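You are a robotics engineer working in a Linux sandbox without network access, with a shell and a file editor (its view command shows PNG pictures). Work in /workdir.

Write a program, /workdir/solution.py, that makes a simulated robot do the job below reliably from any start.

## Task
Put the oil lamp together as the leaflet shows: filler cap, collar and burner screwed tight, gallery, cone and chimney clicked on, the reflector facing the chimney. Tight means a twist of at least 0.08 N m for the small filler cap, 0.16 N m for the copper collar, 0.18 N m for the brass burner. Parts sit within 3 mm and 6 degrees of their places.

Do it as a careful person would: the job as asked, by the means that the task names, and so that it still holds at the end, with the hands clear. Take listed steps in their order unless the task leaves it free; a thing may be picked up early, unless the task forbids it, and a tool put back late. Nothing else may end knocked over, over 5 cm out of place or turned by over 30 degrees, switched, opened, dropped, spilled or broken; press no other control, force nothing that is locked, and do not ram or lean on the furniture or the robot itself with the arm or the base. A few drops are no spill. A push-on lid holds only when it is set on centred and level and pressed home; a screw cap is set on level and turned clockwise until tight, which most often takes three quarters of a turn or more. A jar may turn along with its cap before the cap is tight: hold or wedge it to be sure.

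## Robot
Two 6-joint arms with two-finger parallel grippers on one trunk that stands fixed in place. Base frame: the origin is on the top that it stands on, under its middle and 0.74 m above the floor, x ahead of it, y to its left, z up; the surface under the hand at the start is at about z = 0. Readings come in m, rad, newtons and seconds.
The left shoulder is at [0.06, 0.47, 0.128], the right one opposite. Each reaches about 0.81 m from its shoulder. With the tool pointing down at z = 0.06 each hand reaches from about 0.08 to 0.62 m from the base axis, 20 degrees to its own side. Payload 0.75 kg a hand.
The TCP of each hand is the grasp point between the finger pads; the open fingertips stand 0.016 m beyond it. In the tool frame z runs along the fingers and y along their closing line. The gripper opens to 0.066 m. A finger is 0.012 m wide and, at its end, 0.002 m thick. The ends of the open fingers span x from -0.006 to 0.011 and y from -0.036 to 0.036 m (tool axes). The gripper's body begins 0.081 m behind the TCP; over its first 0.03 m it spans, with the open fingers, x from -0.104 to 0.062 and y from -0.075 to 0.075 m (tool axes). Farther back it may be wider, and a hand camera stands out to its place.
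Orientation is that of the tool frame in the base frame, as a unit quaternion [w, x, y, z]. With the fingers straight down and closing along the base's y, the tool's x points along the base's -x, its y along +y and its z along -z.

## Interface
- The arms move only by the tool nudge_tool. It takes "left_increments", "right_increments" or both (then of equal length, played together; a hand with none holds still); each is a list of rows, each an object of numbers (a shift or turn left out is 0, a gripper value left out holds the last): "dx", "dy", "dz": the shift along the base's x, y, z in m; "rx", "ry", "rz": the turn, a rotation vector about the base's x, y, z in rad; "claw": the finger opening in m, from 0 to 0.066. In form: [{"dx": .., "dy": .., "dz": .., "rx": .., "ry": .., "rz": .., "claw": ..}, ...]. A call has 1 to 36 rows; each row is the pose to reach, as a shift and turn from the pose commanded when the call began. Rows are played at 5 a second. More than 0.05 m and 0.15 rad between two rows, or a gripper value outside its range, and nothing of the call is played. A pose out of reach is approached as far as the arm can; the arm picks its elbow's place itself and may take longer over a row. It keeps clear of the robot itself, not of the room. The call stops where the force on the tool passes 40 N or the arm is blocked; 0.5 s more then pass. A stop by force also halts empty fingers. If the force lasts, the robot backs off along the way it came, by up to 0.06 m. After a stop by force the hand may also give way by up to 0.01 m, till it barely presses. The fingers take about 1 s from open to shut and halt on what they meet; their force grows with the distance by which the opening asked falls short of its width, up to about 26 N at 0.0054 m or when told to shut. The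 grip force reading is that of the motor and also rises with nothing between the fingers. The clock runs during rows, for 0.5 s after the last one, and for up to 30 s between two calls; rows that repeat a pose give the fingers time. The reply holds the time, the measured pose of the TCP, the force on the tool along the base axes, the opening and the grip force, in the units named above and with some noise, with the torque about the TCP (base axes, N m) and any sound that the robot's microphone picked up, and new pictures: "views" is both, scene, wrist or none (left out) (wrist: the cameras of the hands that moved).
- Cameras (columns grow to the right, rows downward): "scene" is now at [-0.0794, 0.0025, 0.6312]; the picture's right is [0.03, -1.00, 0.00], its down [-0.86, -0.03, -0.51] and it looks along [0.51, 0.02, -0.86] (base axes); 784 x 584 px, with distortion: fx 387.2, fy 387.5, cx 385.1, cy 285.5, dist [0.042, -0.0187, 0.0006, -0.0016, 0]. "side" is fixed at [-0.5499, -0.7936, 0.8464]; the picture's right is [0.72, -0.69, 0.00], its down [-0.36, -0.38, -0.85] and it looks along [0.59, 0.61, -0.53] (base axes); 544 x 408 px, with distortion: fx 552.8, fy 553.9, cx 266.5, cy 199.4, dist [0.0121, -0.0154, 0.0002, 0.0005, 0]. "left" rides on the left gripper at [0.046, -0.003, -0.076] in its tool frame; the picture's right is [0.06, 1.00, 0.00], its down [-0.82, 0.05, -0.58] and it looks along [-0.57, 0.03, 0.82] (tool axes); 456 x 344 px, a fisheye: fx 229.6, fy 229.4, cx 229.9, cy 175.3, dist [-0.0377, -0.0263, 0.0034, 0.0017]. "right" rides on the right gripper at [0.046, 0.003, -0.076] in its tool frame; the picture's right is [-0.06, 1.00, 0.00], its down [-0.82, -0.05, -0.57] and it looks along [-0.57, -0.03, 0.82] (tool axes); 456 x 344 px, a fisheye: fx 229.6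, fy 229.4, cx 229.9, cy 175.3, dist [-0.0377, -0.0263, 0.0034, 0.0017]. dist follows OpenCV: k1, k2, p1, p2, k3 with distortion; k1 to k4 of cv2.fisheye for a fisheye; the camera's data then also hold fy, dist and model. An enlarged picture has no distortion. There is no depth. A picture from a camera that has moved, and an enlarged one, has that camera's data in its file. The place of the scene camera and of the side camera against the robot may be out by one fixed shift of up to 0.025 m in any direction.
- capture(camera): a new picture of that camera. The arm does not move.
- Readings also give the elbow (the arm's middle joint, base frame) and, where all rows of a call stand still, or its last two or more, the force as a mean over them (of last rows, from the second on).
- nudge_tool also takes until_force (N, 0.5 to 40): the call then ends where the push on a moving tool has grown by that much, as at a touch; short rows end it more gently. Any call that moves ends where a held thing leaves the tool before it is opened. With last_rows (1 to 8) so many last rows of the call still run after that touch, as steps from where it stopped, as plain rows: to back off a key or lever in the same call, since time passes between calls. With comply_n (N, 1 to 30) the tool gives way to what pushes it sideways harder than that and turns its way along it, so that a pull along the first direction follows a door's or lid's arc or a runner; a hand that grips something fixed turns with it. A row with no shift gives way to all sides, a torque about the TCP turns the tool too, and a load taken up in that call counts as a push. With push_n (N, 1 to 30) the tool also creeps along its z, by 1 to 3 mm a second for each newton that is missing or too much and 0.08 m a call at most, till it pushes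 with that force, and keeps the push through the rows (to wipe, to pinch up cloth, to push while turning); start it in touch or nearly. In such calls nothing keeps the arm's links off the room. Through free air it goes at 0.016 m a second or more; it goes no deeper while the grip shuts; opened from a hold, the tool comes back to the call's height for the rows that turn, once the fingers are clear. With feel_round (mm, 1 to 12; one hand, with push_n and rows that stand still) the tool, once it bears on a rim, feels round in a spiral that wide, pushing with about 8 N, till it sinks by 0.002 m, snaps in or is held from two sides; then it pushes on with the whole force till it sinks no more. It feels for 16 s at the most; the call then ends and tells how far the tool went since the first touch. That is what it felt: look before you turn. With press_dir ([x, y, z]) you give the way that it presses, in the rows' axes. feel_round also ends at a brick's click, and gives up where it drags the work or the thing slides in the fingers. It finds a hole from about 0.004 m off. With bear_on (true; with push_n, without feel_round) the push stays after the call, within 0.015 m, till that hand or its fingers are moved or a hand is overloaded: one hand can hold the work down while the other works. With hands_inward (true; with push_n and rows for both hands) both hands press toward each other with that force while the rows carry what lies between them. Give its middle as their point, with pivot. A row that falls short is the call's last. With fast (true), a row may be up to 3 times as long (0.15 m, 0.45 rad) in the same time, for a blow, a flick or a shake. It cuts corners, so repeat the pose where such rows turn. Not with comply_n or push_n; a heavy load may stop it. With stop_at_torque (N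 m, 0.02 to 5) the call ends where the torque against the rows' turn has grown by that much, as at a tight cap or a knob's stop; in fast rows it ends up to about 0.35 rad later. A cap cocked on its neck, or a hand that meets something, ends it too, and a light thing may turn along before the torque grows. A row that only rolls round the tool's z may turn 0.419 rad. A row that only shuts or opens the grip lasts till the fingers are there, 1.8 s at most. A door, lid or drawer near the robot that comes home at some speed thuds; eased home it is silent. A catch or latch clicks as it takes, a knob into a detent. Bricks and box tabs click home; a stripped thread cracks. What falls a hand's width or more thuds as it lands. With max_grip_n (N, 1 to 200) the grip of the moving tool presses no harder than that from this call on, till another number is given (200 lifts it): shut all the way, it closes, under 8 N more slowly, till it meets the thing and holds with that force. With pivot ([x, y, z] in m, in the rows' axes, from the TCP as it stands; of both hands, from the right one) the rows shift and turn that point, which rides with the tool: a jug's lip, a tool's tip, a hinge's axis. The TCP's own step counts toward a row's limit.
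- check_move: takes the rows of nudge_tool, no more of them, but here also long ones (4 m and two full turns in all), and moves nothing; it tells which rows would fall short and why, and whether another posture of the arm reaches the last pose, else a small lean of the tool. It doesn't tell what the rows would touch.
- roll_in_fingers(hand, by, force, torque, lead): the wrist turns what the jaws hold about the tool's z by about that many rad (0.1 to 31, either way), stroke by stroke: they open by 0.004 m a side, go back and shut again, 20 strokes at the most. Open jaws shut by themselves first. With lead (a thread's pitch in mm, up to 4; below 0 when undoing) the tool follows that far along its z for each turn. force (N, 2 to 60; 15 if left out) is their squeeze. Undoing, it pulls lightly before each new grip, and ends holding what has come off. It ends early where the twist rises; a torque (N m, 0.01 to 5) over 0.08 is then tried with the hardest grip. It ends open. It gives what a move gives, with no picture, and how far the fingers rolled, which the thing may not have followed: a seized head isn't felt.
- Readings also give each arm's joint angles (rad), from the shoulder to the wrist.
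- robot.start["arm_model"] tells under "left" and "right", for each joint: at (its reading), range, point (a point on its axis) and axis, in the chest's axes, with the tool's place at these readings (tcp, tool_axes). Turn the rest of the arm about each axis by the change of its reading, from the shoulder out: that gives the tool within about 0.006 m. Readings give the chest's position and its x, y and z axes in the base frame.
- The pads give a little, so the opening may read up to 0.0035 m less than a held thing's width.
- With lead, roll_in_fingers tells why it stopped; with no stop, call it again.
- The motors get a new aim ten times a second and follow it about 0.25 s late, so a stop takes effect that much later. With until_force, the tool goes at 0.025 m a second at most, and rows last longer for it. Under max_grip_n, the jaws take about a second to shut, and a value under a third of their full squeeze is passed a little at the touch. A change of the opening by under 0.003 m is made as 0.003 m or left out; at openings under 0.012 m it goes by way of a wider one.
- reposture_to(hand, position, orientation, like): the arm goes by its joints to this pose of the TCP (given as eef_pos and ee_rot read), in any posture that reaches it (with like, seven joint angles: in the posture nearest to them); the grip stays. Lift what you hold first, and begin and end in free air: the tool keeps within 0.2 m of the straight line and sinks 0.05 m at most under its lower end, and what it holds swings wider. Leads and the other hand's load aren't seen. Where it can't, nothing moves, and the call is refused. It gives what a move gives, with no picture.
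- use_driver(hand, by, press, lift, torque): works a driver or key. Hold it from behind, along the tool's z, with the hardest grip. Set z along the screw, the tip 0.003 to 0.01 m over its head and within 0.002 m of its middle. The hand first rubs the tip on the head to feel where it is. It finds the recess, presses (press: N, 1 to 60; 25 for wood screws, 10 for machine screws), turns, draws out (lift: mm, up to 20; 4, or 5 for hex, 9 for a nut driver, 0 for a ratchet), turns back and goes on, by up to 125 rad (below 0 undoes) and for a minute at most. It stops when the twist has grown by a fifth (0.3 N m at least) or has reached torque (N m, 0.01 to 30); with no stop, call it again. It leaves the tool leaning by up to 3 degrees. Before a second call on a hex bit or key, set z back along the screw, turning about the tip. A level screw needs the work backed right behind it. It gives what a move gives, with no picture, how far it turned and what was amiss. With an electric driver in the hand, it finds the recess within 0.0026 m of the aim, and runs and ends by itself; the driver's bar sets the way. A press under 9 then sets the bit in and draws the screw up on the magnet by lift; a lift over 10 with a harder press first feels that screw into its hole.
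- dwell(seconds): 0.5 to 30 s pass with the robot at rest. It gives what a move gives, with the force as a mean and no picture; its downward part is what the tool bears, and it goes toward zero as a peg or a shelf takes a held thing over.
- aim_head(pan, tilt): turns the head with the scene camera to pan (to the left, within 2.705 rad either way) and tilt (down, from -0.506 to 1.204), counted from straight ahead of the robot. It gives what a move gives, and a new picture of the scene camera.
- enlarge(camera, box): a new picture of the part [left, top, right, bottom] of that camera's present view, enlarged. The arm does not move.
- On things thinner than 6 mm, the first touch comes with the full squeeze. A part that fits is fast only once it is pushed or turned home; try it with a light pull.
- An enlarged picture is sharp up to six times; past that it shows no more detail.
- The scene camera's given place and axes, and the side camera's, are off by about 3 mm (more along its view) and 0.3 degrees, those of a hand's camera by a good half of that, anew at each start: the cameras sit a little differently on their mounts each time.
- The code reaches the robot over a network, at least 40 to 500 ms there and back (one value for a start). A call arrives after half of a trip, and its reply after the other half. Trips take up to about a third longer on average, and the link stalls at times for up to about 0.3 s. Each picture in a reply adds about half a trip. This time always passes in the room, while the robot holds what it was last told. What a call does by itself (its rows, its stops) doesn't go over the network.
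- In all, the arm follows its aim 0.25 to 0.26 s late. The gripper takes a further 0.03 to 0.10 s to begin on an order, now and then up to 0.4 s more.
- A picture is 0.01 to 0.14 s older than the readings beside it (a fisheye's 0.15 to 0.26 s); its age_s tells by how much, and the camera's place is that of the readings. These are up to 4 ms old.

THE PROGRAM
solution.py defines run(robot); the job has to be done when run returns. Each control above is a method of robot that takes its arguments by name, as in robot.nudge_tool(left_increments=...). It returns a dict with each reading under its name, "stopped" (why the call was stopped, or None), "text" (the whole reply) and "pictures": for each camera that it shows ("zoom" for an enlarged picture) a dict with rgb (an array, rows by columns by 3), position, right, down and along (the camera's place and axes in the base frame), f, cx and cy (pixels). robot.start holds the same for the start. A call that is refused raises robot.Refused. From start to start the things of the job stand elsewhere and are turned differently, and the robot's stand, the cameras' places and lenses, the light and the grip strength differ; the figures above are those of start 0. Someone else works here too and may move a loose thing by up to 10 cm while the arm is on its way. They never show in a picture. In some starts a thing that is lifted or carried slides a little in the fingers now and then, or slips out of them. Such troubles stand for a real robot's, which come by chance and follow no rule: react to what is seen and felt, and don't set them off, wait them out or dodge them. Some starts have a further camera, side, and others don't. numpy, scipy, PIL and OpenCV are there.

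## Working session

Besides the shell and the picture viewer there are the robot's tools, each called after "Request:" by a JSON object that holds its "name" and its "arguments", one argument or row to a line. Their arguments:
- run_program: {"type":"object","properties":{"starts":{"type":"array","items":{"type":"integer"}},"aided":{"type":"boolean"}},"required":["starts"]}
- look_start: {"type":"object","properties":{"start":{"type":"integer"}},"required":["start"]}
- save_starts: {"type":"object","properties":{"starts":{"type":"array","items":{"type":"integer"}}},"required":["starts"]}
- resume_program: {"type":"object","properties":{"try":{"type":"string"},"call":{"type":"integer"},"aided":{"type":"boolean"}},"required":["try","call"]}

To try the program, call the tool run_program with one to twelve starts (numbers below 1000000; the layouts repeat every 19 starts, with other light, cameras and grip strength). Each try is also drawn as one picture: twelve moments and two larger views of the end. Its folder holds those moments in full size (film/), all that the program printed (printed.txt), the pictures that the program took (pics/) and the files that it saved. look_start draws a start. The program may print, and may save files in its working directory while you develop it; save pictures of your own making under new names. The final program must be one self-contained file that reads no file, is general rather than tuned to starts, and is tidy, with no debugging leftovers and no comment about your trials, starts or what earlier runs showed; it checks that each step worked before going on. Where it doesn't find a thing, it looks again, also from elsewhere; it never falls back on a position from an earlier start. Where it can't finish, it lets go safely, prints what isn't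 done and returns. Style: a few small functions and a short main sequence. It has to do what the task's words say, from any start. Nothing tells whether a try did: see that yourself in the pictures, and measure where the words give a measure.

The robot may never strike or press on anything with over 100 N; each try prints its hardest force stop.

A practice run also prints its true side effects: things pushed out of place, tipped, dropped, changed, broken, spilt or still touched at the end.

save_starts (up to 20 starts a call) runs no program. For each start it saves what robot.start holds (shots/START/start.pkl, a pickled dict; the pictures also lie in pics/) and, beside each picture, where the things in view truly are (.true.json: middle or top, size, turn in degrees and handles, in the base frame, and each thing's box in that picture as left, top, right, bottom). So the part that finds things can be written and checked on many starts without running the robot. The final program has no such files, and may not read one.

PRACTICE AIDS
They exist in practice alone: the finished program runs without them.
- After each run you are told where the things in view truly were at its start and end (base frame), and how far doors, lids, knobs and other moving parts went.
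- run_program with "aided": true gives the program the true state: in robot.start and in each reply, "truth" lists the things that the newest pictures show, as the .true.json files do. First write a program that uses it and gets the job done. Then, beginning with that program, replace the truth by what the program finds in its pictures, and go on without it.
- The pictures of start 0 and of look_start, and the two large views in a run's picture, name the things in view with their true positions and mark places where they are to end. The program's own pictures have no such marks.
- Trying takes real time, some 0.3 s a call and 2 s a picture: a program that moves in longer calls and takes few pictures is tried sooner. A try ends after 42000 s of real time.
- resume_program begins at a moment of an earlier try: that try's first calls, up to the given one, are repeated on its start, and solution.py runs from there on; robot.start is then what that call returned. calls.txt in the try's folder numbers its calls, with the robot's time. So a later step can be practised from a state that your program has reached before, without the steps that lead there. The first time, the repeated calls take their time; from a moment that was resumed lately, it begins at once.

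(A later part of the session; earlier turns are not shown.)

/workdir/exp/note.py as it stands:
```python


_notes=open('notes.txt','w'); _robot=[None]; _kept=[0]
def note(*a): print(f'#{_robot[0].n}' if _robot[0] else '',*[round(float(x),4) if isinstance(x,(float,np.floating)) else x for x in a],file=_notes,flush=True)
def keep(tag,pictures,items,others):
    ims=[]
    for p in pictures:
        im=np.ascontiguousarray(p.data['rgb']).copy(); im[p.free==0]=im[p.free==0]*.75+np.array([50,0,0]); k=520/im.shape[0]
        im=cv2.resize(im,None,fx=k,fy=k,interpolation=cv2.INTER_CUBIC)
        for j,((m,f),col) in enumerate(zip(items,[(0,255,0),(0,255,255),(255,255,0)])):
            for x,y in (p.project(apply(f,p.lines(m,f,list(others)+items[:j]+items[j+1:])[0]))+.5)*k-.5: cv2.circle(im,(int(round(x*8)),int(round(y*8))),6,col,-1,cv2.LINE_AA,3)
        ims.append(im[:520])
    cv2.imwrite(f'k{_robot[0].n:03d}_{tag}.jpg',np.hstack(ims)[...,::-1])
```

Request:
{"name": "run_program", "arguments": {
  "starts": [223,224,225,226,227,228,229,230],
  "aided": true
}}

```text
start 223: the program crashed; ended at 109 s after 59 calls; force stops 0; side effects: none; picture: runs/067_start223/film.png
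truly, at the start (base frame, m): lamp fount middle [0.341, 0.011, 0.033], turned 149.0 degrees; lamp wick middle [0.4, 0.285, 0.056], turned -85.0 degrees; tin reflector middle [0.399, 0.211, 0.097], turned -85.0 degrees; small filler cap middle [0.192, 0.297, 0.01], turned -101.0 degrees; copper collar middle [0.284, 0.232, 0.013], turned -150.0 degrees; brass burner middle [0.404, -0.285, 0.017], turned 169.0 degrees; pronged gallery middle [0.189, -0.065, 0.007], turned -76.0 degrees; flame cone middle [0.439, -0.21, 0.016], turned -143.0 degrees; glass chimney middle [0.254, -0.311, 0.034], turned 93.0 degrees; wick holder middle [0.404, 0.239, 0.023], turned -85.0 degrees; leaflet middle [0.617, -0.011, 0.133], turned -90.0 degrees
truly, at the end (base frame, m): lamp fount middle [0.341, 0.011, 0.033], turned 149.0 degrees; lamp wick middle [0.4, 0.285, 0.056], turned -85.0 degrees; tin reflector middle [0.399, 0.211, 0.097], turned -85.0 degrees; small filler cap middle [0.192, 0.297, 0.01], turned -101.0 degrees; copper collar middle [0.284, 0.232, 0.013], turned -150.0 degrees; brass burner middle [0.404, -0.285, 0.017], turned 169.0 degrees; pronged gallery middle [0.189, -0.065, 0.007], turned -76.0 degrees; flame cone middle [0.439, -0.21, 0.016], turned -143.0 degrees; glass chimney middle [0.254, -0.311, 0.034], turned 93.0 degrees; wick holder middle [0.404, 0.239, 0.023], turned -85.0 degrees; leaflet middle [0.617, -0.011, 0.133], turned -90.0 degrees
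Traceback (most recent call last):
  File "solution.py", line 1902, in run
    keep_trying(room, eyes, set_out, "fount")
    ~~~~~~~~~~~^^^^^^^^^^^^^^^^^^^^^^^^^^^^^^
  File "solution.py", line 1875, in keep_trying
    return step(room, eyes, name)
  File "solution.py", line 1883, in set_out
    place_fount(room, eyes)
    ~~~~~~~~~~~^^^^^^^^^^^^
  File "solution.py", line 1493, in place_fount
    take(room, eyes, arm, "fount", grasp)
    ~~~~^^^^^^^^^^^^^^^^^^^^^^^^^^^^^^^^^
  File "solution.py", line 1421, in take
    frame = locate(room, eyes, arm, name, frame, reach, turns)
  File "solution.py", line 1410, in locate
    keep("locate", [picture], [(model, fit.frame)], others)
    ~~~~^^^^^^^^^^^^^^^^^^^^^^^^^^^^^^^^^^^^^^^^^^^^^^^^^^^
  File "solution.py", line 1921, in keep
    cv2.imwrite(f'k{_robot[0].n:03d}_{tag}.jpg',np.hstack(ims)[...,::-1])
                    ^^^^^^^^^^^
AttributeError: 'NoneType' object has no attribute 'n'

start 224: the program crashed; ended at 110 s after 58 calls; force stops 0; side effects: none; picture: runs/067_start224/film.png
truly, at the start (base frame, m): lamp fount middle [0.326, 0.13, 0.033], turned 69.0 degrees; lamp wick middle [0.291, 0.367, 0.056], turned -65.0 degrees; tin reflector middle [0.316, 0.297, 0.097], turned -65.0 degrees; small filler cap middle [0.367, -0.023, 0.01], turned -141.0 degrees; copper collar middle [0.006, 0.235, 0.013], turned 110.0 degrees; brass burner middle [0.28, -0.042, 0.017], turned 76.0 degrees; pronged gallery middle [0.143, -0.205, 0.007], turned -143.0 degrees; flame cone middle [0.293, -0.218, 0.016], turned -70.0 degrees; glass chimney middle [0.394, -0.181, 0.031], turned 35.0 degrees; wick holder middle [0.31, 0.325, 0.023], turned -65.0 degrees; leaflet middle [0.573, 0.029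, 0.133], turned -98.0 degrees
truly, at the end (base frame, m): lamp fount middle [0.326, 0.13, 0.033], turned 69.0 degrees; lamp wick middle [0.291, 0.367, 0.056], turned -65.0 degrees; tin reflector middle [0.316, 0.297, 0.097], turned -65.0 degrees; small filler cap middle [0.367, -0.023, 0.01], turned -141.0 degrees; copper collar middle [0.006, 0.235, 0.013], turned 110.0 degrees; brass burner middle [0.28, -0.042, 0.017], turned 76.0 degrees; pronged gallery middle [0.143, -0.205, 0.007], turned -143.0 degrees; flame cone middle [0.293, -0.218, 0.016], turned -70.0 degrees; glass chimney middle [0.394, -0.181, 0.031], turned 35.0 degrees; wick holder middle [0.31, 0.325, 0.023], turned -65.0 degrees; leaflet middle [0.573, 0.029, 0.133], turned -98.0 degrees; leaflet middle [0.48, -0.731, 0.133], turned 0.0 degrees
Traceback (most recent call last):
  File "solution.py", line 1902, in run
    keep_trying(room, eyes, set_out, "fount")
    ~~~~~~~~~~~^^^^^^^^^^^^^^^^^^^^^^^^^^^^^^
  File "solution.py", line 1875, in keep_trying
    return step(room, eyes, name)
  File "solution.py", line 1883, in set_out
    place_fount(room, eyes)
    ~~~~~~~~~~~^^^^^^^^^^^^
  File "solution.py", line 1493, in place_fount
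    take(room, eyes, arm, "fount", grasp)
    ~~~~^^^^^^^^^^^^^^^^^^^^^^^^^^^^^^^^^
  File "solution.py", line 1421, in take
    frame = locate(room, eyes, arm, name, frame, reach, turns)
  File "solution.py", line 1410, in locate
    keep("locate", [picture], [(model, fit.frame)], others)
    ~~~~^^^^^^^^^^^^^^^^^^^^^^^^^^^^^^^^^^^^^^^^^^^^^^^^^^^
  File "solution.py", line 1921, in keep
    cv2.imwrite(f'k{_robot[0].n:03d}_{tag}.jpg',np.hstack(ims)[...,::-1])
                    ^^^^^^^^^^^
AttributeError: 'NoneType' object has no attribute 'n'

start 225: the program crashed; ended at 119 s after 61 calls; force stops 0; side effects: none; picture: runs/067_start225/film.png
truly, at the start (base frame, m): lamp fount middle [0.195, -0.048, 0.033], turned -44.0 degrees; lamp wick middle [0.292, 0.394, 0.056], turned -123.0 degrees; tin reflector middle [0.246, 0.335, 0.097], turned -123.0 degrees; small filler cap middle [0.005, 0.293, 0.01], turned -122.0 degrees; copper collar middle [0.242, 0.198, 0.013], turned 140.0 degrees; brass burner middle [0.366, 0.067, 0.017], turned 141.0 degrees; pronged gallery middle [0.385, -0.219, 0.007], turned 115.0 degrees; flame cone middle [0.05, 0.168, 0.016], turned 131.0 degrees; glass chimney middle [0.132, -0.272, 0.034], turned -157.0 degrees; leaflet middle [0.537, 0.055, 0.133], turned -88.0 degrees; wick holder middle [0.267, 0.355, 0.023], turned -123.0 degrees
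truly, at the end (base frame, m): lamp fount middle [0.195, -0.048, 0.033], turned -44.0 degrees; lamp wick middle [0.292, 0.394, 0.056], turned -123.0 degrees; tin reflector middle [0.246, 0.335, 0.097], turned -123.0 degrees; small filler cap middle [0.005, 0.293, 0.01], turned -122.0 degrees; copper collar middle [0.242, 0.198, 0.013], turned 140.0 degrees; brass burner middle [0.366, 0.067, 0.017], turned 141.0 degrees; pronged gallery middle [0.385, -0.219, 0.007], turned 115.0 degrees; flame cone middle [0.05, 0.168, 0.016], turned 131.0 degrees; glass chimney middle [0.132, -0.272, 0.034], turned -157.0 degrees; wick holder middle [0.267, 0.355, 0.023], turned -123.0 degrees; leaflet middle [0.537, 0.055, 0.133], turned -88.0 degrees
Traceback (most recent call last):
  File "solution.py", line 1902, in run
    keep_trying(room, eyes, set_out, "fount")
    ~~~~~~~~~~~^^^^^^^^^^^^^^^^^^^^^^^^^^^^^^
  File "solution.py", line 1875, in keep_trying
    return step(room, eyes, name)
  File "solution.py", line 1883, in set_out
    place_fount(room, eyes)
    ~~~~~~~~~~~^^^^^^^^^^^^
  File "solution.py", line 1493, in place_fount
    take(room, eyes, arm, "fount", grasp)
    ~~~~^^^^^^^^^^^^^^^^^^^^^^^^^^^^^^^^^
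  File "solution.py", line 1421, in take
    frame = locate(room, eyes, arm, name, frame, reach, turns)
  File "solution.py", line 1410, in locate
    keep("locate", [picture], [(model, fit.frame)], others)
    ~~~~^^^^^^^^^^^^^^^^^^^^^^^^^^^^^^^^^^^^^^^^^^^^^^^^^^^
  File "solution.py", line 1921, in keep
    cv2.imwrite(f'k{_robot[0].n:03d}_{tag}.jpg',np.hstack(ims)[...,::-1])
                    ^^^^^^^^^^^
AttributeError: 'NoneType' object has no attribute 'n'

start 226: the program crashed; ended at 120 s after 57 calls; force stops 0; side effects: none; picture: runs/067_start226/film.png
truly, at the start (base frame, m): lamp fount middle [0.28, 0.024, 0.033], turned -75.0 degrees; lamp wick middle [0.307, 0.312, 0.056], turned -77.0 degrees; tin reflector middle [0.317, 0.238, 0.097], turned -77.0 degrees; small filler cap middle [0.515, 0.232, 0.01], turned 41.0 degrees; copper collar middle [0.172, 0.224, 0.013], turned 97.0 degrees; brass burner middle [0.344, -0.126, 0.017], turned 121.0 degrees; pronged gallery middle [0.103, -0.145, 0.007], turned 96.0 degrees; flame cone middle [0.42, -0.084, 0.016], turned 36.0 degrees; glass chimney middle [0.33, -0.263, 0.031], turned -142.0 degrees; wick holder middle [0.318, 0.266, 0.023], turned -77.0 degrees; leaflet middle [0.585, -0.051, 0.133], turned -97.0 degrees
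truly, at the end (base frame, m): lamp fount middle [0.28, 0.024, 0.033], turned -75.0 degrees; lamp wick middle [0.307, 0.312, 0.056], turned -77.0 degrees; tin reflector middle [0.317, 0.238, 0.097], turned -77.0 degrees; small filler cap middle [0.515, 0.232, 0.01], turned 41.0 degrees; copper collar middle [0.172, 0.224, 0.013], turned 97.0 degrees; brass burner middle [0.344, -0.126, 0.017], turned 121.0 degrees; pronged gallery middle [0.103, -0.145, 0.007], turned 96.0 degrees; flame cone middle [0.42, -0.084, 0.016], turned 36.0 degrees; glass chimney middle [0.33, -0.263, 0.031], turned -142.0 degrees; wick holder middle [0.318, 0.266, 0.023], turned -77.0 degrees; leaflet middle [0.585, -0.051, 0.133], turned -97.0 degrees
Traceback (most recent call last):
  File "solution.py", line 1902, in run
    keep_trying(room, eyes, set_out, "fount")
    ~~~~~~~~~~~^^^^^^^^^^^^^^^^^^^^^^^^^^^^^^
  File "solution.py", line 1875, in keep_trying
    return step(room, eyes, name)
  File "solution.py", line 1883, in set_out
    place_fount(room, eyes)
    ~~~~~~~~~~~^^^^^^^^^^^^
  File "solution.py", line 1493, in place_fount
    take(room, eyes, arm, "fount", grasp)
    ~~~~^^^^^^^^^^^^^^^^^^^^^^^^^^^^^^^^^
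  File "solution.py", line 1421, in take
    frame = locate(room, eyes, arm, name, frame, reach, turns)
  File "solution.py", line 1410, in locate
    keep("locate", [picture], [(model, fit.frame)], others)
    ~~~~^^^^^^^^^^^^^^^^^^^^^^^^^^^^^^^^^^^^^^^^^^^^^^^^^^^
  File "solution.py", line 1921, in keep
    cv2.imwrite(f'k{_robot[0].n:03d}_{tag}.jpg',np.hstack(ims)[...,::-1])
                    ^^^^^^^^^^^
AttributeError: 'NoneType' object has no attribute 'n'

start 227: the program crashed; ended at 117 s after 57 calls; force stops 0; side effects: none; picture: runs/067_start227/film.png
truly, at the start (base frame, m): lamp fount middle [0.339, -0.063, 0.033], turned 90.0 degrees; lamp wick middle [0.361, 0.167, 0.056], turned -97.0 degrees; tin reflector middle [0.344, 0.094, 0.097], turned -97.0 degrees; small filler cap middle [0.219, -0.069, 0.01], turned 153.0 degrees; copper collar middle [0.113, 0.034, 0.013], turned -30.0 degrees; brass burner middle [0.257, -0.331, 0.017], turned -85.0 degrees; pronged gallery middle [0.246, -0.212, 0.007], turned 113.0 degrees; flame cone middle [0.39, -0.341, 0.016], turned 91.0 degrees; glass chimney middle [0.056, -0.249, 0.034], turned -159.0 degrees; leaflet middle [0.586, -0.046, 0.133], turned -93.0 degrees; wick holder middle [0.355, 0.121, 0.023], turned -97.0 degrees
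truly, at the end (base frame, m): lamp fount middle [0.339, -0.063, 0.033], turned 90.0 degrees; lamp wick middle [0.361, 0.167, 0.056], turned -97.0 degrees; tin reflector middle [0.344, 0.094, 0.097], turned -97.0 degrees; small filler cap middle [0.219, -0.069, 0.01], turned 153.0 degrees; copper collar middle [0.113, 0.034, 0.013], turned -30.0 degrees; brass burner middle [0.257, -0.331, 0.017], turned -85.0 degrees; pronged gallery middle [0.246, -0.212, 0.007], turned 113.0 degrees; flame cone middle [0.39, -0.341, 0.016], turned 91.0 degrees; glass chimney middle [0.056, -0.249, 0.034], turned -159.0 degrees; wick holder middle [0.355, 0.121, 0.023], turned -97.0 degrees; leaflet middle [0.586, -0.046, 0.133], turned -93.0 degrees
Traceback (most recent call last):
  File "solution.py", line 1902, in run
    keep_trying(room, eyes, set_out, "fount")
    ~~~~~~~~~~~^^^^^^^^^^^^^^^^^^^^^^^^^^^^^^
  File "solution.py", line 1875, in keep_trying
    return step(room, eyes, name)
  File "solution.py", line 1883, in set_out
    place_fount(room, eyes)
    ~~~~~~~~~~~^^^^^^^^^^^^
  File "solution.py", line 1493, in place_fount
    take(room, eyes, arm, "fount", grasp)
    ~~~~^^^^^^^^^^^^^^^^^^^^^^^^^^^^^^^^^
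  File "solution.py", line 1421, in take
    frame = locate(room, eyes, arm, name, frame, reach, turns)
  File "solution.py", line 1410, in locate
    keep("locate", [picture], [(model, fit.frame)], others)
    ~~~~^^^^^^^^^^^^^^^^^^^^^^^^^^^^^^^^^^^^^^^^^^^^^^^^^^^
  File "solution.py", line 1921, in keep
    cv2.imwrite(f'k{_robot[0].n:03d}_{tag}.jpg',np.hstack(ims)[...,::-1])
                    ^^^^^^^^^^^
AttributeError: 'NoneType' object has no attribute 'n'

start 228: the program crashed; ended at 141 s after 59 calls; force stops 0; side effects: none; picture: runs/067_start228/film.png
truly, at the start (base frame, m): lamp fount middle [0.255, -0.079, 0.033], turned -109.0 degrees; lamp wick middle [0.178, 0.341, 0.056], turned -66.0 degrees; tin reflector middle [0.202, 0.271, 0.097], turned -66.0 degrees; small filler cap middle [0.172, 0.076, 0.01], turned -16.0 degrees; copper collar middle [0.238, 0.122, 0.013], turned -175.0 degrees; brass burner middle [0.142, 0.148, 0.017], turned 111.0 degrees; pronged gallery middle [0.073, -0.173, 0.007], turned -81.0 degrees; flame cone middle [0.352, 0.13, 0.016], turned 43.0 degrees; glass chimney middle [0.31, -0.274, 0.031], turned 11.0 degrees; leaflet middle [0.519, -0.015, 0.133], turned -85.0 degrees; wick holder middle [0.197, 0.299, 0.023], turned -66.0 degrees
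truly, at the end (base frame, m): lamp fount middle [0.255, -0.079, 0.033], turned -109.0 degrees; lamp wick middle [0.178, 0.341, 0.056], turned -66.0 degrees; tin reflector middle [0.202, 0.271, 0.097], turned -66.0 degrees; small filler cap middle [0.172, 0.076, 0.01], turned -16.0 degrees; copper collar middle [0.238, 0.122, 0.013], turned -175.0 degrees; brass burner middle [0.142, 0.148, 0.017], turned 111.0 degrees; pronged gallery middle [0.073, -0.173, 0.007], turned -81.0 degrees; flame cone middle [0.352, 0.13, 0.016], turned 43.0 degrees; glass chimney middle [0.31, -0.274, 0.031], turned 11.0 degrees; leaflet middle [0.519, -0.015, 0.133], turned -85.0 degrees; wick holder middle [0.197, 0.299, 0.023], turned -66.0 degrees
Traceback (most recent call last):
  File "solution.py", line 1902, in run
    keep_trying(room, eyes, set_out, "fount")
    ~~~~~~~~~~~^^^^^^^^^^^^^^^^^^^^^^^^^^^^^^
  File "solution.py", line 1875, in keep_trying
    return step(room, eyes, name)
  File "solution.py", line 1883, in set_out
    place_fount(room, eyes)
    ~~~~~~~~~~~^^^^^^^^^^^^
  File "solution.py", line 1493, in place_fount
    take(room, eyes, arm, "fount", grasp)
    ~~~~^^^^^^^^^^^^^^^^^^^^^^^^^^^^^^^^^
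  File "solution.py", line 1421, in take
    frame = locate(room, eyes, arm, name, frame, reach, turns)
  File "solution.py", line 1410, in locate
    keep("locate", [picture], [(model, fit.frame)], others)
    ~~~~^^^^^^^^^^^^^^^^^^^^^^^^^^^^^^^^^^^^^^^^^^^^^^^^^^^
  File "solution.py", line 1921, in keep
    cv2.imwrite(f'k{_robot[0].n:03d}_{tag}.jpg',np.hstack(ims)[...,::-1])
                    ^^^^^^^^^^^
AttributeError: 'NoneType' object has no attribute 'n'

start 229: the program crashed; ended at 105 s after 57 calls; force stops 0; side effects: none; picture: runs/067_start229/film.png
truly, at the start (base frame, m): lamp fount middle [0.161, 0.088, 0.033], turned -124.0 degrees; lamp wick middle [0.299, 0.33, 0.056], turned -80.0 degrees; tin reflector middle [0.305, 0.256, 0.097], turned -80.0 degrees; small filler cap middle [0.184, 0.238, 0.01], turned 98.0 degrees; copper collar middle [0.231, 0.407, 0.013], turned 95.0 degrees; brass burner middle [0.301, 0.112, 0.017], turned -95.0 degrees; pronged gallery middle [0.312, 0.014, 0.007], turned -3.0 degrees; flame cone middle [0.121, -0.197, 0.016], turned -158.0 degrees; glass chimney middle [0.259, -0.123, 0.034], turned -170.0 degrees; wick holder middle [0.307, 0.285, 0.023], turned -80.0 degrees; leaflet middle [0.492, 0.126, 0.133], turned -94.0 degrees; leaflet middle [0.43, -0.731, 0.133], turned 0.0 degrees
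truly, at the end (base frame, m): lamp fount middle [0.161, 0.088, 0.033], turned -124.0 degrees; lamp wick middle [0.299, 0.33, 0.056], turned -80.0 degrees; tin reflector middle [0.305, 0.256, 0.097], turned -80.0 degrees; small filler cap middle [0.184, 0.238, 0.01], turned 98.0 degrees; copper collar middle [0.231, 0.407, 0.013], turned 95.0 degrees; brass burner middle [0.301, 0.112, 0.017], turned -95.0 degrees; pronged gallery middle [0.312, 0.014, 0.007], turned -3.0 degrees; flame cone middle [0.121, -0.197, 0.016], turned -158.0 degrees; glass chimney middle [0.259, -0.123, 0.034], turned -170.0 degrees; wick holder middle [0.307, 0.285, 0.023], turned -80.0 degrees; leaflet middle [0.492, 0.126, 0.133], turned -94.0 degrees; leaflet middle [0.43, -0.731, 0.133], turned 0.0 degrees
Traceback (most recent call last):
  File "solution.py", line 1902, in run
    keep_trying(room, eyes, set_out, "fount")
    ~~~~~~~~~~~^^^^^^^^^^^^^^^^^^^^^^^^^^^^^^
  File "solution.py", line 1875, in keep_trying
    return step(room, eyes, name)
  File "solution.py", line 1883, in set_out
    place_fount(room, eyes)
    ~~~~~~~~~~~^^^^^^^^^^^^
  File "solution.py", line 1493, in place_fount
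    take(room, eyes, arm, "fount", grasp)
    ~~~~^^^^^^^^^^^^^^^^^^^^^^^^^^^^^^^^^
  File "solution.py", line 1421, in take
    frame = locate(room, eyes, arm, name, frame, reach, turns)
  File "solution.py", line 1410, in locate
    keep("locate", [picture], [(model, fit.frame)], others)
    ~~~~^^^^^^^^^^^^^^^^^^^^^^^^^^^^^^^^^^^^^^^^^^^^^^^^^^^
  File "solution.py", line 1921, in keep
    cv2.imwrite(f'k{_robot[0].n:03d}_{tag}.jpg',np.hstack(ims)[...,::-1])
                    ^^^^^^^^^^^
AttributeError: 'NoneType' object has no attribute 'n'

start 230: the program crashed; ended at 121 s after 63 calls; force stops 0; side effects: none; picture: runs/067_start230/film.png
truly, at the start (base frame, m): lamp fount middle [0.216, 0.084, 0.033], turned -7.0 degrees; lamp wick middle [0.301, 0.363, 0.056], turned -82.0 degrees; tin reflector middle [0.304, 0.289, 0.097], turned -82.0 degrees; small filler cap middle [0.347, -0.028, 0.01], turned -5.0 degrees; copper collar middle [0.121, 0.225, 0.013], turned 107.0 degrees; brass burner middle [0.242, -0.245, 0.017], turned -119.0 degrees; pronged gallery middle [0.183, -0.128, 0.007], turned 7.0 degrees; flame cone middle [0.303, -0.134, 0.016], turned 168.0 degrees; glass chimney middle [0.413, -0.336, 0.031], turned -56.0 degrees; wick holder middle [0.307, 0.317, 0.023], turned -82.0 degrees; leaflet middle [0.535, 0.038, 0.133], turned -78.0 degrees
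truly, at the end (base frame, m): lamp fount middle [0.216, 0.084, 0.033], turned -7.0 degrees; lamp wick middle [0.301, 0.363, 0.056], turned -82.0 degrees; tin reflector middle [0.304, 0.289, 0.097], turned -82.0 degrees; small filler cap middle [0.347, -0.028, 0.01], turned -5.0 degrees; copper collar middle [0.121, 0.225, 0.013], turned 107.0 degrees; brass burner middle [0.242, -0.245, 0.017], turned -119.0 degrees; pronged gallery middle [0.183, -0.128, 0.007], turned 7.0 degrees; flame cone middle [0.303, -0.134, 0.016], turned 168.0 degrees; glass chimney middle [0.413, -0.336, 0.031], turned -56.0 degrees; wick holder middle [0.307, 0.317, 0.023], turned -82.0 degrees; leaflet middle [0.535, 0.038, 0.133], turned -78.0 degrees; leaflet middle [0.48, -0.781, 0.133], turned 0.0 degrees
Traceback (most recent call last):
  File "solution.py", line 1902, in run
    keep_trying(room, eyes, set_out, "fount")
    ~~~~~~~~~~~^^^^^^^^^^^^^^^^^^^^^^^^^^^^^^
  File "solution.py", line 1875, in keep_trying
    return step(room, eyes, name)
  File "solution.py", line 1883, in set_out
    place_fount(room, eyes)
    ~~~~~~~~~~~^^^^^^^^^^^^
  File "solution.py", line 1493, in place_fount
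    take(room, eyes, arm, "fount", grasp)
    ~~~~^^^^^^^^^^^^^^^^^^^^^^^^^^^^^^^^^
  File "solution.py", line 1421, in take
    frame = locate(room, eyes, arm, name, frame, reach, turns)
  File "solution.py", line 1410, in locate
    keep("locate", [picture], [(model, fit.frame)], others)
    ~~~~^^^^^^^^^^^^^^^^^^^^^^^^^^^^^^^^^^^^^^^^^^^^^^^^^^^
  File "solution.py", line 1921, in keep
    cv2.imwrite(f'k{_robot[0].n:03d}_{tag}.jpg',np.hstack(ims)[...,::-1])
                    ^^^^^^^^^^^
AttributeError: 'NoneType' object has no attribute 'n'
```

```bash
cd /workdir && cat mk.sh && echo ---- && cat exp/e20.py && echo ---- && cat exp/e35.py && echo ---- && cat fin.py && ls hist | tail
```

```text
# usage: mk.sh eN [checkpoint file]
cat src/*.py exp/note.py exp/log.py exp/$1.py > solution.py
if [ -n "$2" ]; then python -c "
import base64,pickle,sys
b=open('$2','rb').read(); print('resume at call',pickle.loads(b)['n'],file=sys.stderr); print('CKPT=',base64.b64encode(b))" >> solution.py; fi
python -m py_compile solution.py
----
_keep_trying=keep_trying; _run=run
def keep_trying(room,eyes,step,name,tries=6):
    _keep_trying(room,eyes,step,name,tries); tr(room.robot,name,'fount'); ckpt(room,eyes,'calib' if step is calibrate else name)
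def run(robot):
    robot=Log(robot)
    if not CKPT: return _run(robot)
    room,eyes,more=restore(robot)
    for a in room.arms: a.take(robot.start) if a.name+'_force' in robot.start else None
    survey(room,eyes,'fount')
    try:
        for name in ORDER:
            if name not in room.mounted:
                if 'before' in globals(): before(room,eyes,name)
                keep_trying(room,eyes,fit_part,name)
        print('DONE')
    except Trouble as t: give_up(room); print('GAVE UP',t)
----


ORDER[:]=ORDER[:4]
_screw=screw_tight
def screw_tight(room,eyes,arm,name):
    robot=room.robot; f0=robot.T['fount']['yaw']
    _screw(room,eyes,arm,name); base='collar' if name=='burner' else 'fount'
    def rel():
        room.park(arm); robot.capture(camera='scene'); return robot.T[name]['yaw']-robot.T['fount']['yaw']
    a=rel(); f1=robot.T['fount']['yaw']
    take(room,eyes,arm,name,grasp_for_stroke(room,arm,name)); arm.press(16); arm.press(16)
    done=arm.twist(.7,.03,stop_at_torque=3.2*PARTS[name].twist+max(-float(arm.moment[2]),0)); let_go(room,arm); arm.restate()
    with suppress(Trouble): turned_back(room,eyes,arm,name)
    print(name,'still went',(a-rel()+180)%360-180,'nostop'*done,'fount went',f0-f1)
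----
"""builds the final solution.py: the sources without the debugging calls"""
import ast,glob
src=''.join(open(f).read() for f in sorted(glob.glob('src/*.py')))
lines=src.split('\n')
def dbg(n): return isinstance(n,ast.Expr) and isinstance(n.value,ast.Call) and getattr(n.value.func,'id','') in('note','keep','show','tr')
nodes=[n for n in ast.walk(ast.parse(src)) if dbg(n) or isinstance(n,ast.If) and not n.orelse and all(map(dbg,n.body))]
for n in sorted(nodes,key=lambda n:(-n.lineno,-n.col_offset)):
    k=n.lineno-1
    if lines[k] is None: continue
    before=lines[k][:n.col_offset].rstrip().rstrip(';')
    lines[k]=before or None
    for j in range(k+1,n.end_lineno): lines[j]=None
out=open('head.txt').read()+'\n'.join(l for l in lines if l is not None)
tree=ast.parse(out); open('solution.py','w').write(out)
used={n.id for n in ast.walk(tree) if isinstance(n,ast.Name) and isinstance(n.ctx,ast.Load)}|{n.attr for n in ast.walk(tree) if isinstance(n,ast.Attribute) and isinstance(n.ctx,ast.Load)}
defs={n.name for n in ast.walk(tree) if isinstance(n,(ast.FunctionDef,ast.ClassDef))}|{n.id for n in ast.walk(tree) if isinstance(n,ast.Name) and isinstance(n.ctx,ast.Store)}|{a.asname or a.name for n in ast.walk(tree) if isinstance(n,(ast.Import,ast.ImportFrom)) for a in n.names}|{n.attr for n in ast.walk(tree) if isinstance(n,ast.Attribute) and isinstance(n.ctx,ast.Store)}
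print('unused',defs-used,'debug',used&{'note','keep','show','tr','open'})
for f in ast.walk(tree):
    if isinstance(f,ast.FunctionDef):
        loads={n.id for n in ast.walk(f) if isinstance(n,ast.Name) and isinstance(n.ctx,ast.Load)}
        idle=({a.arg for a in f.args.args}|{n.id for n in ast.walk(f) if isinstance(n,ast.Name) and isinstance(n.ctx,ast.Store)})-loads-{'_','self'}
        if idle: print('idle',f.name,idle)
L=out.split('\n'); print(len(L),'lines; over 120:',sum(len(l)>120 for l in L),'over 130:',[k+1 for k,l in enumerate(L) if len(l)>130])
051.py
052.py
053.py
054.py
055.py
056.py
057.py
058.py
059.py
060.py
```

```bash
cd /workdir && cat src/80_work.py
```

```text
# ---------------------------------------------------------------- handling

SEEN_FROM_HAND = np.array([0.01, 0.01, 0.003, 0.012, 0.012, 0.08])
LAMP_FROM_HAND = np.array([0.005, 0.005, 0.004, 0.012, 0.012, 0.05])
WEIGHT_DROOP = 0.009
ALONG_PADS = np.array([1, 0, 1, 0, 1, 0])
IN_OTHER_HAND = np.array([0.006, 0.006, 0.006, 0.04, 0.04, 0.04])
IN_SOCKET = np.array([0.001, 0.001, 0.001, 0.03, 0.03, 0.02])
IN_FINGERS = np.array([0.003, 0.003, 0.003, 0.08, 0.08, 0.08])


def locate(room, eyes, arm, name, guess, reach, turns=(0,)):
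    """Where a thing is, as this hand's camera sees it. turns are degrees about its own axis that are worth trying."""
    model, others, in_air = room.model(name), room.screens(name), room.holder_of(name) is not None
    doubt = IN_OTHER_HAND if in_air else SEEN_FROM_HAND * (3 if name in SLANTED else 1)
    picture = eyes.close_up(arm, apply(guess, [0, 0, model.ball[0][2]]), model.ball[1] + size(model.ball[0][:2]) + reach)
    if name in room.in_holder:
        both = model.joined(MODELS["holder"], inv(IN_HOLDER[name]))
        guess = best_fit(both, picture, [guess], reach, SEEN_FROM_HAND, room.things(name, "holder", "leaflet")).frame
        doubt, reach = IN_SOCKET, 0.001
    guesses = [guess @ turn(z=degrees * DEG) for degrees in turns]
    fit = best_fit(model, picture, guesses, reach, doubt, others, level=not in_air)
    note("locate", name, fit.match, change(fit.frame, guess) * [1e3, 1e3, 1e3, 57, 57, 57])
    keep("locate", [picture], [(model, fit.frame)], others)
    if fit.match < 0.45:
        raise Trouble(f"the {name} is not where it was")
    return fit.frame


def take(room, eyes, arm, name, grasp):
    """Come up to a thing, looking again on the way, and shut the fingers on it."""
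    frame = room.frame_of(name)
    room.move(arm, frame @ grasp @ BACK_OFF, claw=spare_opening(name))
    for back, reach, turns in ((0.03, 0.015, range(-60, 61, 4) if name == "burner" else [0]), (0.018, 0.006, [0])):
        frame = locate(room, eyes, arm, name, frame, reach, turns)
        tool = frame @ grasp
        arm.settle(tool @ shift(z=-back), (0, 0, Finger.TIP), tool[:3, 2], 1.2 * MM)
    arm.advance(tool, tool[:3, 2], 0.005)
    short = apply(inv(arm.tool), tool[:3, 3])[2]
    if short > 0.008:
        raise Trouble(f"the fingers do not get round the {name}")
    if short > 0.002 and -arm.force @ tool[:3, 2] < 10:
        arm.advance(tool @ shift(z=short), tool[:3, 2])
    note("at grasp", change(tool, arm.tool)[:3] * 1000, arm.force)
    arm.grip(0)
    note("grip", name, arm.opening)
    if not -6.5 < arm.opening / MM - PARTS[name].width < 2 and not (name == "reflector" and grasp[2, 3] > 0.12):
        raise Trouble(f"the fingers did not shut on the {name}")
    arm.load = name, changed(np.eye(4), change(inv(arm.tool) @ tool, np.eye(4)) * ALONG_PADS) @ inv(grasp)
    room.places.pop(name, None)


def hand_over(room, eyes, giver):
    """Pass the held part to the other hand, which is returned."""
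    (name, held), taker = giver.load, room.other(giver)
    way = way_to_hand_over(room, giver, name, inv(held))
    if not way:
        put_back(room, giver)
        raise Trouble(f"no hand can bring the {name} to the lamp")
    room.move(giver, way[0] @ inv(held))
    check_hold(room, eyes, giver)
    take(room, eyes, taker, name, way[1])
    giver.load = None
    giver.grip(giver.opening + 0.016)
    giver.back_off()
    room.park(giver)
    return taker


def let_go(room, arm):
    """Open the fingers and draw them back."""
    arm.press(3)
    name, held = arm.load
    frame = arm.tool @ held
    arm.grip(min(arm.opening + 0.016, spare_opening(name)))
    room.places[name] = standing(*frame[:2, 3], heading(frame), frame[2, 3]) if lean(frame) < 0.3 else frame
    arm.load = None
    arm.back_off()


def put_down(room, arm, frame):
    tool = frame @ inv(arm.load[1])
    room.move(arm, shift(z=0.05) @ tool)
    arm.settle(shift(z=0.04) @ tool, within=1.5 * MM)
    arm.advance(tool)
    let_go(room, arm)


def put_back(room, arm):
    """Set the held part down where it came from, or else in a free place."""
    name, grasp, frame = arm.load[0], inv(arm.load[1]), room.came_from
    if rate(room, arm, [frame @ grasp], name, ()) is None:
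        frame = next(spots_for(room, arm, name, grasp, [np.eye(4)]), frame)
    put_down(room, arm, frame)


def place_fount(room, eyes):
    """Move the fount, just clear of the table and of what lies in its way, to where both hands can work on it."""
    goal, height = work_place(room)
    here = room.places["fount"]
    note("fount to", goal[:2, 3], heading(goal) / DEG, "from", here[:2, 3], heading(here) / DEG, height)
    if size(change(goal, here)[:2]) < 0.012 and abs(change(goal, here)[5]) < 10 * DEG:
        return
    for _, arm, grasp in ways_to_pick(room, "fount"):
        way = [changed(here, change(goal, here) * k) @ grasp for k in np.linspace(0, 1, 8)]
        if rate(room, arm, way + [way[-1] @ BACK_OFF], "fount", ()) is not None:
            take(room, eyes, arm, "fount", grasp)
            arm.lift(height + WEIGHT_DROOP)
            show(arm, "lifted")
            arm.glide(shift(z=height + WEIGHT_DROOP) @ goal @ inv(arm.load[1]), 0.006)
            show(arm, "slid")
            arm.advance(shift(z=-0.002) @ goal @ inv(arm.load[1]))
            show(arm, "down")
            let_go(room, arm)
            return
    raise Trouble("no hand can move the fount")


def fit_in_fingers(arm, pictures, others):
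    """Fit the held part, which may have slid or swung between the pads."""
    name, held = arm.load
    model, guess = MODELS[name], arm.tool @ held
    fits = [Fit(model, pictures, guess, IN_FINGERS, others)]
    if fits[0].match < 0.7:
        swung = [arm.tool @ turn(y=degrees * DEG) @ held for degrees in range(-40, 41, 4)]
        fits += [Fit(model, pictures, guess, 3 * IN_FINGERS, others, start) for picture in (pictures[0], pictures[-1])
                 for start in picture.best_turns(model, swung, 0.015, others, False)[:3]]
    return max(fits, key=lambda fit: fit.support)


def check_hold(room, eyes, arm):
    """See with the hand's own camera how the part lies in its fingers."""
    name = arm.load[0]
    middle, radius = MODELS[name].ball
    picture = eyes.close_up(arm, apply(room.frame_of(name), middle), radius + 0.015)
    fit = fit_in_fingers(arm, [picture], [])
    note("HOLD", fit.match, change(inv(arm.tool) @ fit.frame, arm.load[1]) * [1e3, 1e3, 1e3, 57, 57, 57]); keep("hold", [picture], [(MODELS[name], fit.frame)], [])
    if fit.match > 0.45:
        arm.load = name, inv(arm.tool) @ fit.frame


def post_lookouts(room, eyes, arm, own_view):
    """Choose two views of the work. That of the holding hand may be one of them, unless its load hides the lamp."""
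    name, lamp = arm.load[0], room.places["fount"]
    shown = eyes.develop(arm, arm.lens).lines(room.lamp, lamp, [(MODELS[name], room.frame_of(name))])[0]
    own = [(arm, None)] if own_view and len(shown) > 120 else []
    room.lookouts = own + lookouts(room, room.other(arm), (lamp @ PARTS[name].at(PARTS[name].top))[:3, 3], 2 - len(own))


def watch(room, eyes, arm):
    """Measure the held part against the lamp, in two views."""
    name, held = arm.load
    model, part, lamp = MODELS[name], arm.tool @ held, room.places["fount"]
    others, pictures = [(model, part)] + room.screens("fount"), []
    for viewer, q in sorted(room.lookouts, key=lambda view: 0 if view[1] is None else size(view[0].q - view[1])):
        if q is not None and size(viewer.q - q) > 0.1:
            viewer.travel(room.route(viewer, q))
        foot = apply(lamp, [0, 0, 0.04])
        views = [eyes.close_up(viewer, (foot + part[:3, 3]) / 2, 0.075)]
        if name in SLANTED:
            views.append(eyes.close_up(viewer, apply(part, model.ball[0]), model.ball[1]))
        start = views[0].slide(room.lamp, lamp, 0.012, others, level=viewer is arm)[0]
        fit = Fit(room.lamp, views[:1], lamp, LAMP_FROM_HAND, others, start)
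        note("  lamp", viewer.name, fit.match, change(fit.frame, lamp) * [1e3, 1e3, 1e3, 57, 57, 57])
        if fit.match < 0.5:
            keep("watch", views, [(model, part), (room.lamp, fit.frame)], [])
            raise Trouble("the lamp is not where it was")
        lamp = fit.frame if viewer is arm else lamp
        pictures += [eyes.develop(viewer, view.data, lamp @ inv(fit.frame)) for view in views]
    fit = fit_in_fingers(arm, pictures, [(room.lamp, lamp), (fingers(arm.opening), arm.tool)])
    note("  part", fit.match, "moved", change(inv(arm.tool) @ fit.frame, held) * [1e3, 1e3, 1e3, 57, 57, 57], "on lamp",
         change(inv(lamp @ PARTS[name].over) @ fit.frame, np.eye(4))[:3] * 1e3, lean(inv(lamp) @ fit.frame) / DEG)
    keep("watch", pictures, [(model, fit.frame), (room.lamp, lamp)], [])
    if fit.match < 0.4:
        raise Trouble(f"the {name} is not in the fingers as it was")
    arm.load = name, inv(arm.tool) @ fit.frame
    room.places["fount"] = lamp


def on_lamp(room, arm):
    """The held part's frame, counted from the lamp's foot under its place."""
    name, held = arm.load
    return inv(room.places["fount"] @ PARTS[name].over) @ arm.tool @ held


def held_at(room, arm, height):
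    """The frame in which the held part should be at this height over its place."""
    name = arm.load[0]
    return room.places["fount"] @ PARTS[name].at(height) @ turn(z=0 if name == "reflector" else heading(on_lamp(room, arm)))


def height_on_lamp(room, arm):
    return on_lamp(room, arm)[2, 3] / MM


def line_up(room, eyes, arm, height, within):
    """Hold the part upright over its place, and correct till the cameras show it there."""
    shank = shift(z=PARTS[arm.load[0]].shank * MM)
    for _ in range(3):
        arm.settle(held_at(room, arm, height) @ inv(arm.load[1]), (arm.load[1] @ shank)[:3, 3], within=0.7 * within)
        watch(room, eyes, arm)
        miss = change(arm.tool @ arm.load[1] @ shank, held_at(room, arm, height) @ shank)
        if size(miss[:2]) < within and size(miss[3:5]) < 1.5 * DEG:
            return


def lower(room, arm, height):
    """Lower the part in short steps, till it is at this height or something stops it."""
    start, axes, shank = height_on_lamp(room, arm), arm.tool[:3, :3], PARTS[arm.load[0]].shank * MM * UP
    for goal in np.linspace(start, height, int((start - height - 2) / 13) + 2)[1:] if start > height + 2 else ():
        arm.advance(pose(apply(held_at(room, arm, goal), shank) - axes @ apply(arm.load[1], shank), axes))
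        note("   lower", goal, on_lamp(room, arm)[:3, 3] * 1000, arm.force)
        if height_on_lamp(room, arm) > goal + 4:
            return


def insert(room, eyes, arm):
    """Line the part up over the lamp and again just over its narrow place, and lower it. Returns whether it went in."""
    part = PARTS[arm.load[0]]
    for _ in range(3):
        if not part.gate - 4 < height_on_lamp(room, arm) < part.gate + 3:
            line_up(room, eyes, arm, part.top + 9, 1.5 * MM)
            lower(room, arm, part.gate + 9)
        if height_on_lamp(room, arm) < part.gate + 15:
            line_up(room, eyes, arm, part.gate + 4, 0.8 * MM)
            lower(room, arm, part.rest - 3)
            watch(room, eyes, arm)
        if height_on_lamp(room, arm) < min(part.rest + 4, part.gate - 3) and lean(on_lamp(room, arm)) < 4 * DEG:
            return True
    return False


def raise_off_lamp(room, arm):
    frame = on_lamp(room, arm)
    rise = PARTS[arm.load[0]].top * MM + HOVER - frame[2, 3]
    if size(frame[:2, 3]) < 0.03 and rise > 0.005:
        arm.lift(rise)


def grasp_for_stroke(room, arm, name):
    """The upright grasp that leaves the wrist the longest clockwise turn."""
    frame = room.places[name]
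    upright = [(grasp, inverse(arm.side, frame @ grasp)) for grasp in grasps(name, frame) if grasp[2, 2] < -0.999]
    return max(((grasp, q) for grasp, q in upright if q is not None), key=lambda way: arm.side * way[1][5])[0]


def turned_back(room, eyes, arm, name):
    """Whether the part lags behind the turn that the fingers made, which shows on the burner's knob."""
    left_at = room.places[name]
    room.places[name] = locate(room, eyes, arm, name, left_at, 0.008, range(-12, 100, 4) if name == "burner" else [0])
    return wrap(heading(room.places[name]) - heading(left_at)) > 8 * DEG


def is_seated(room, eyes, arm, name):
    lamp = locate(room, eyes, arm, "fount", room.places["fount"], 0.015, range(-30, 11, 4))
    note("SEAT", name, (inv(lamp) @ room.places[name])[2, 3] / MM - PARTS[name].seat)
    return (inv(lamp) @ room.places[name])[2, 3] / MM < PARTS[name].seat + 3


def twist_tight(arm, name, newtons):
    """Twist slowly, bearing down so that the fount stays put. Returns whether the torque rose well over what is tight."""
    arm.press(newtons)
    show(arm, "pressed")
    backward = max(-float(arm.moment[2]), 0)
    arm.twist(0.7, 0.03, stop_at_torque=1.75 * PARTS[name].twist + 0.02 + backward)
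    return "torque" in str(arm.reply["stopped"])


def screw_tight(room, eyes, arm, name):
    """Run the part down its thread, stroke by stroke, and twist it tight."""
    last_turns = []
    for _ in range(12):
        take(room, eyes, arm, name, grasp_for_stroke(room, arm, name))
        if last_turns:
            tight = twist_tight(arm, name, last_turns.pop(0))
        else:
            arm.press(4)
            tight = False
            if not arm.twist(arm.wrist_room(1), 0.14, stop_at_torque=0.06):
                last_turns = [8, 14, 20]
        show(arm, "twisted")
        let_go(room, arm)
        arm.restate()
        tr(room.robot, name, "fount")
        lags = (tight or name == "burner") and turned_back(room, eyes, arm, name)
        if tight:
            if not lags and is_seated(room, eyes, arm, name):
                return
            last_turns = []
    raise Trouble(f"the {name} does not get tight")


def pressing_pose(room, arm, name):
    """The tool's axes for pressing on the part: upright, or leaning as little as its reach allows."""
    tips = apply(room.places[name], [0, 0, PARTS[name].push[1] * MM])
    above = 2 * MODELS[name].ball[0][2] - PARTS[name].push[1] * MM + 0.02
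    ways = []
    for spin, slant in product(np.arange(0, 360, 15) * DEG, np.array([0, -10, 10, -20, 20, -30, 30]) * DEG):
        tool = pose(tips) @ turn(z=spin) @ turn(y=np.pi + slant) @ shift(z=-Finger.TIP)
        rating = rate(room, arm, [tool, shift(z=above) @ tool], name, ("fount",))
        if rating is not None:
            ways.append((rating - 0.8 * abs(slant), tool, above))
    if not ways:
        raise Trouble(f"the {arm.name} hand cannot press on the {name}")
    return max(ways, key=lambda way: way[0])[1:]


def push_home(room, eyes, arm, name):
    """Set the fingertips on the part and press harder and harder till it clicks."""
    opening, height = PARTS[name].push
    tool, above = pressing_pose(room, arm, name)
    note("press slant", 180 - lean(tool) / DEG)
    room.move(arm, shift(z=above) @ tool, claw=opening * MM)
    for rise in (above - 0.005, 0.013):
        room.places[name] = locate(room, eyes, arm, name, room.places[name], 0.008)
        tool = pose(apply(room.places[name], [0, 0, height * MM]), tool[:3, :3]) @ shift(z=-Finger.TIP)
        arm.settle(shift(z=rise) @ tool, (0, 0, Finger.TIP))
    arm.advance(shift(z=-0.003) @ tool); show(arm, "touch")
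    for newtons in (10, 15, 20, 24, 28, 31, 33, 33):
        if not room.clicked:
            arm.press(newtons); show(arm, newtons)
    arm.press(3)
    arm.grip(arm.opening + 0.008)
    arm.lift(above)
    if not room.clicked:
        raise Trouble(f"the {name} does not click")
```

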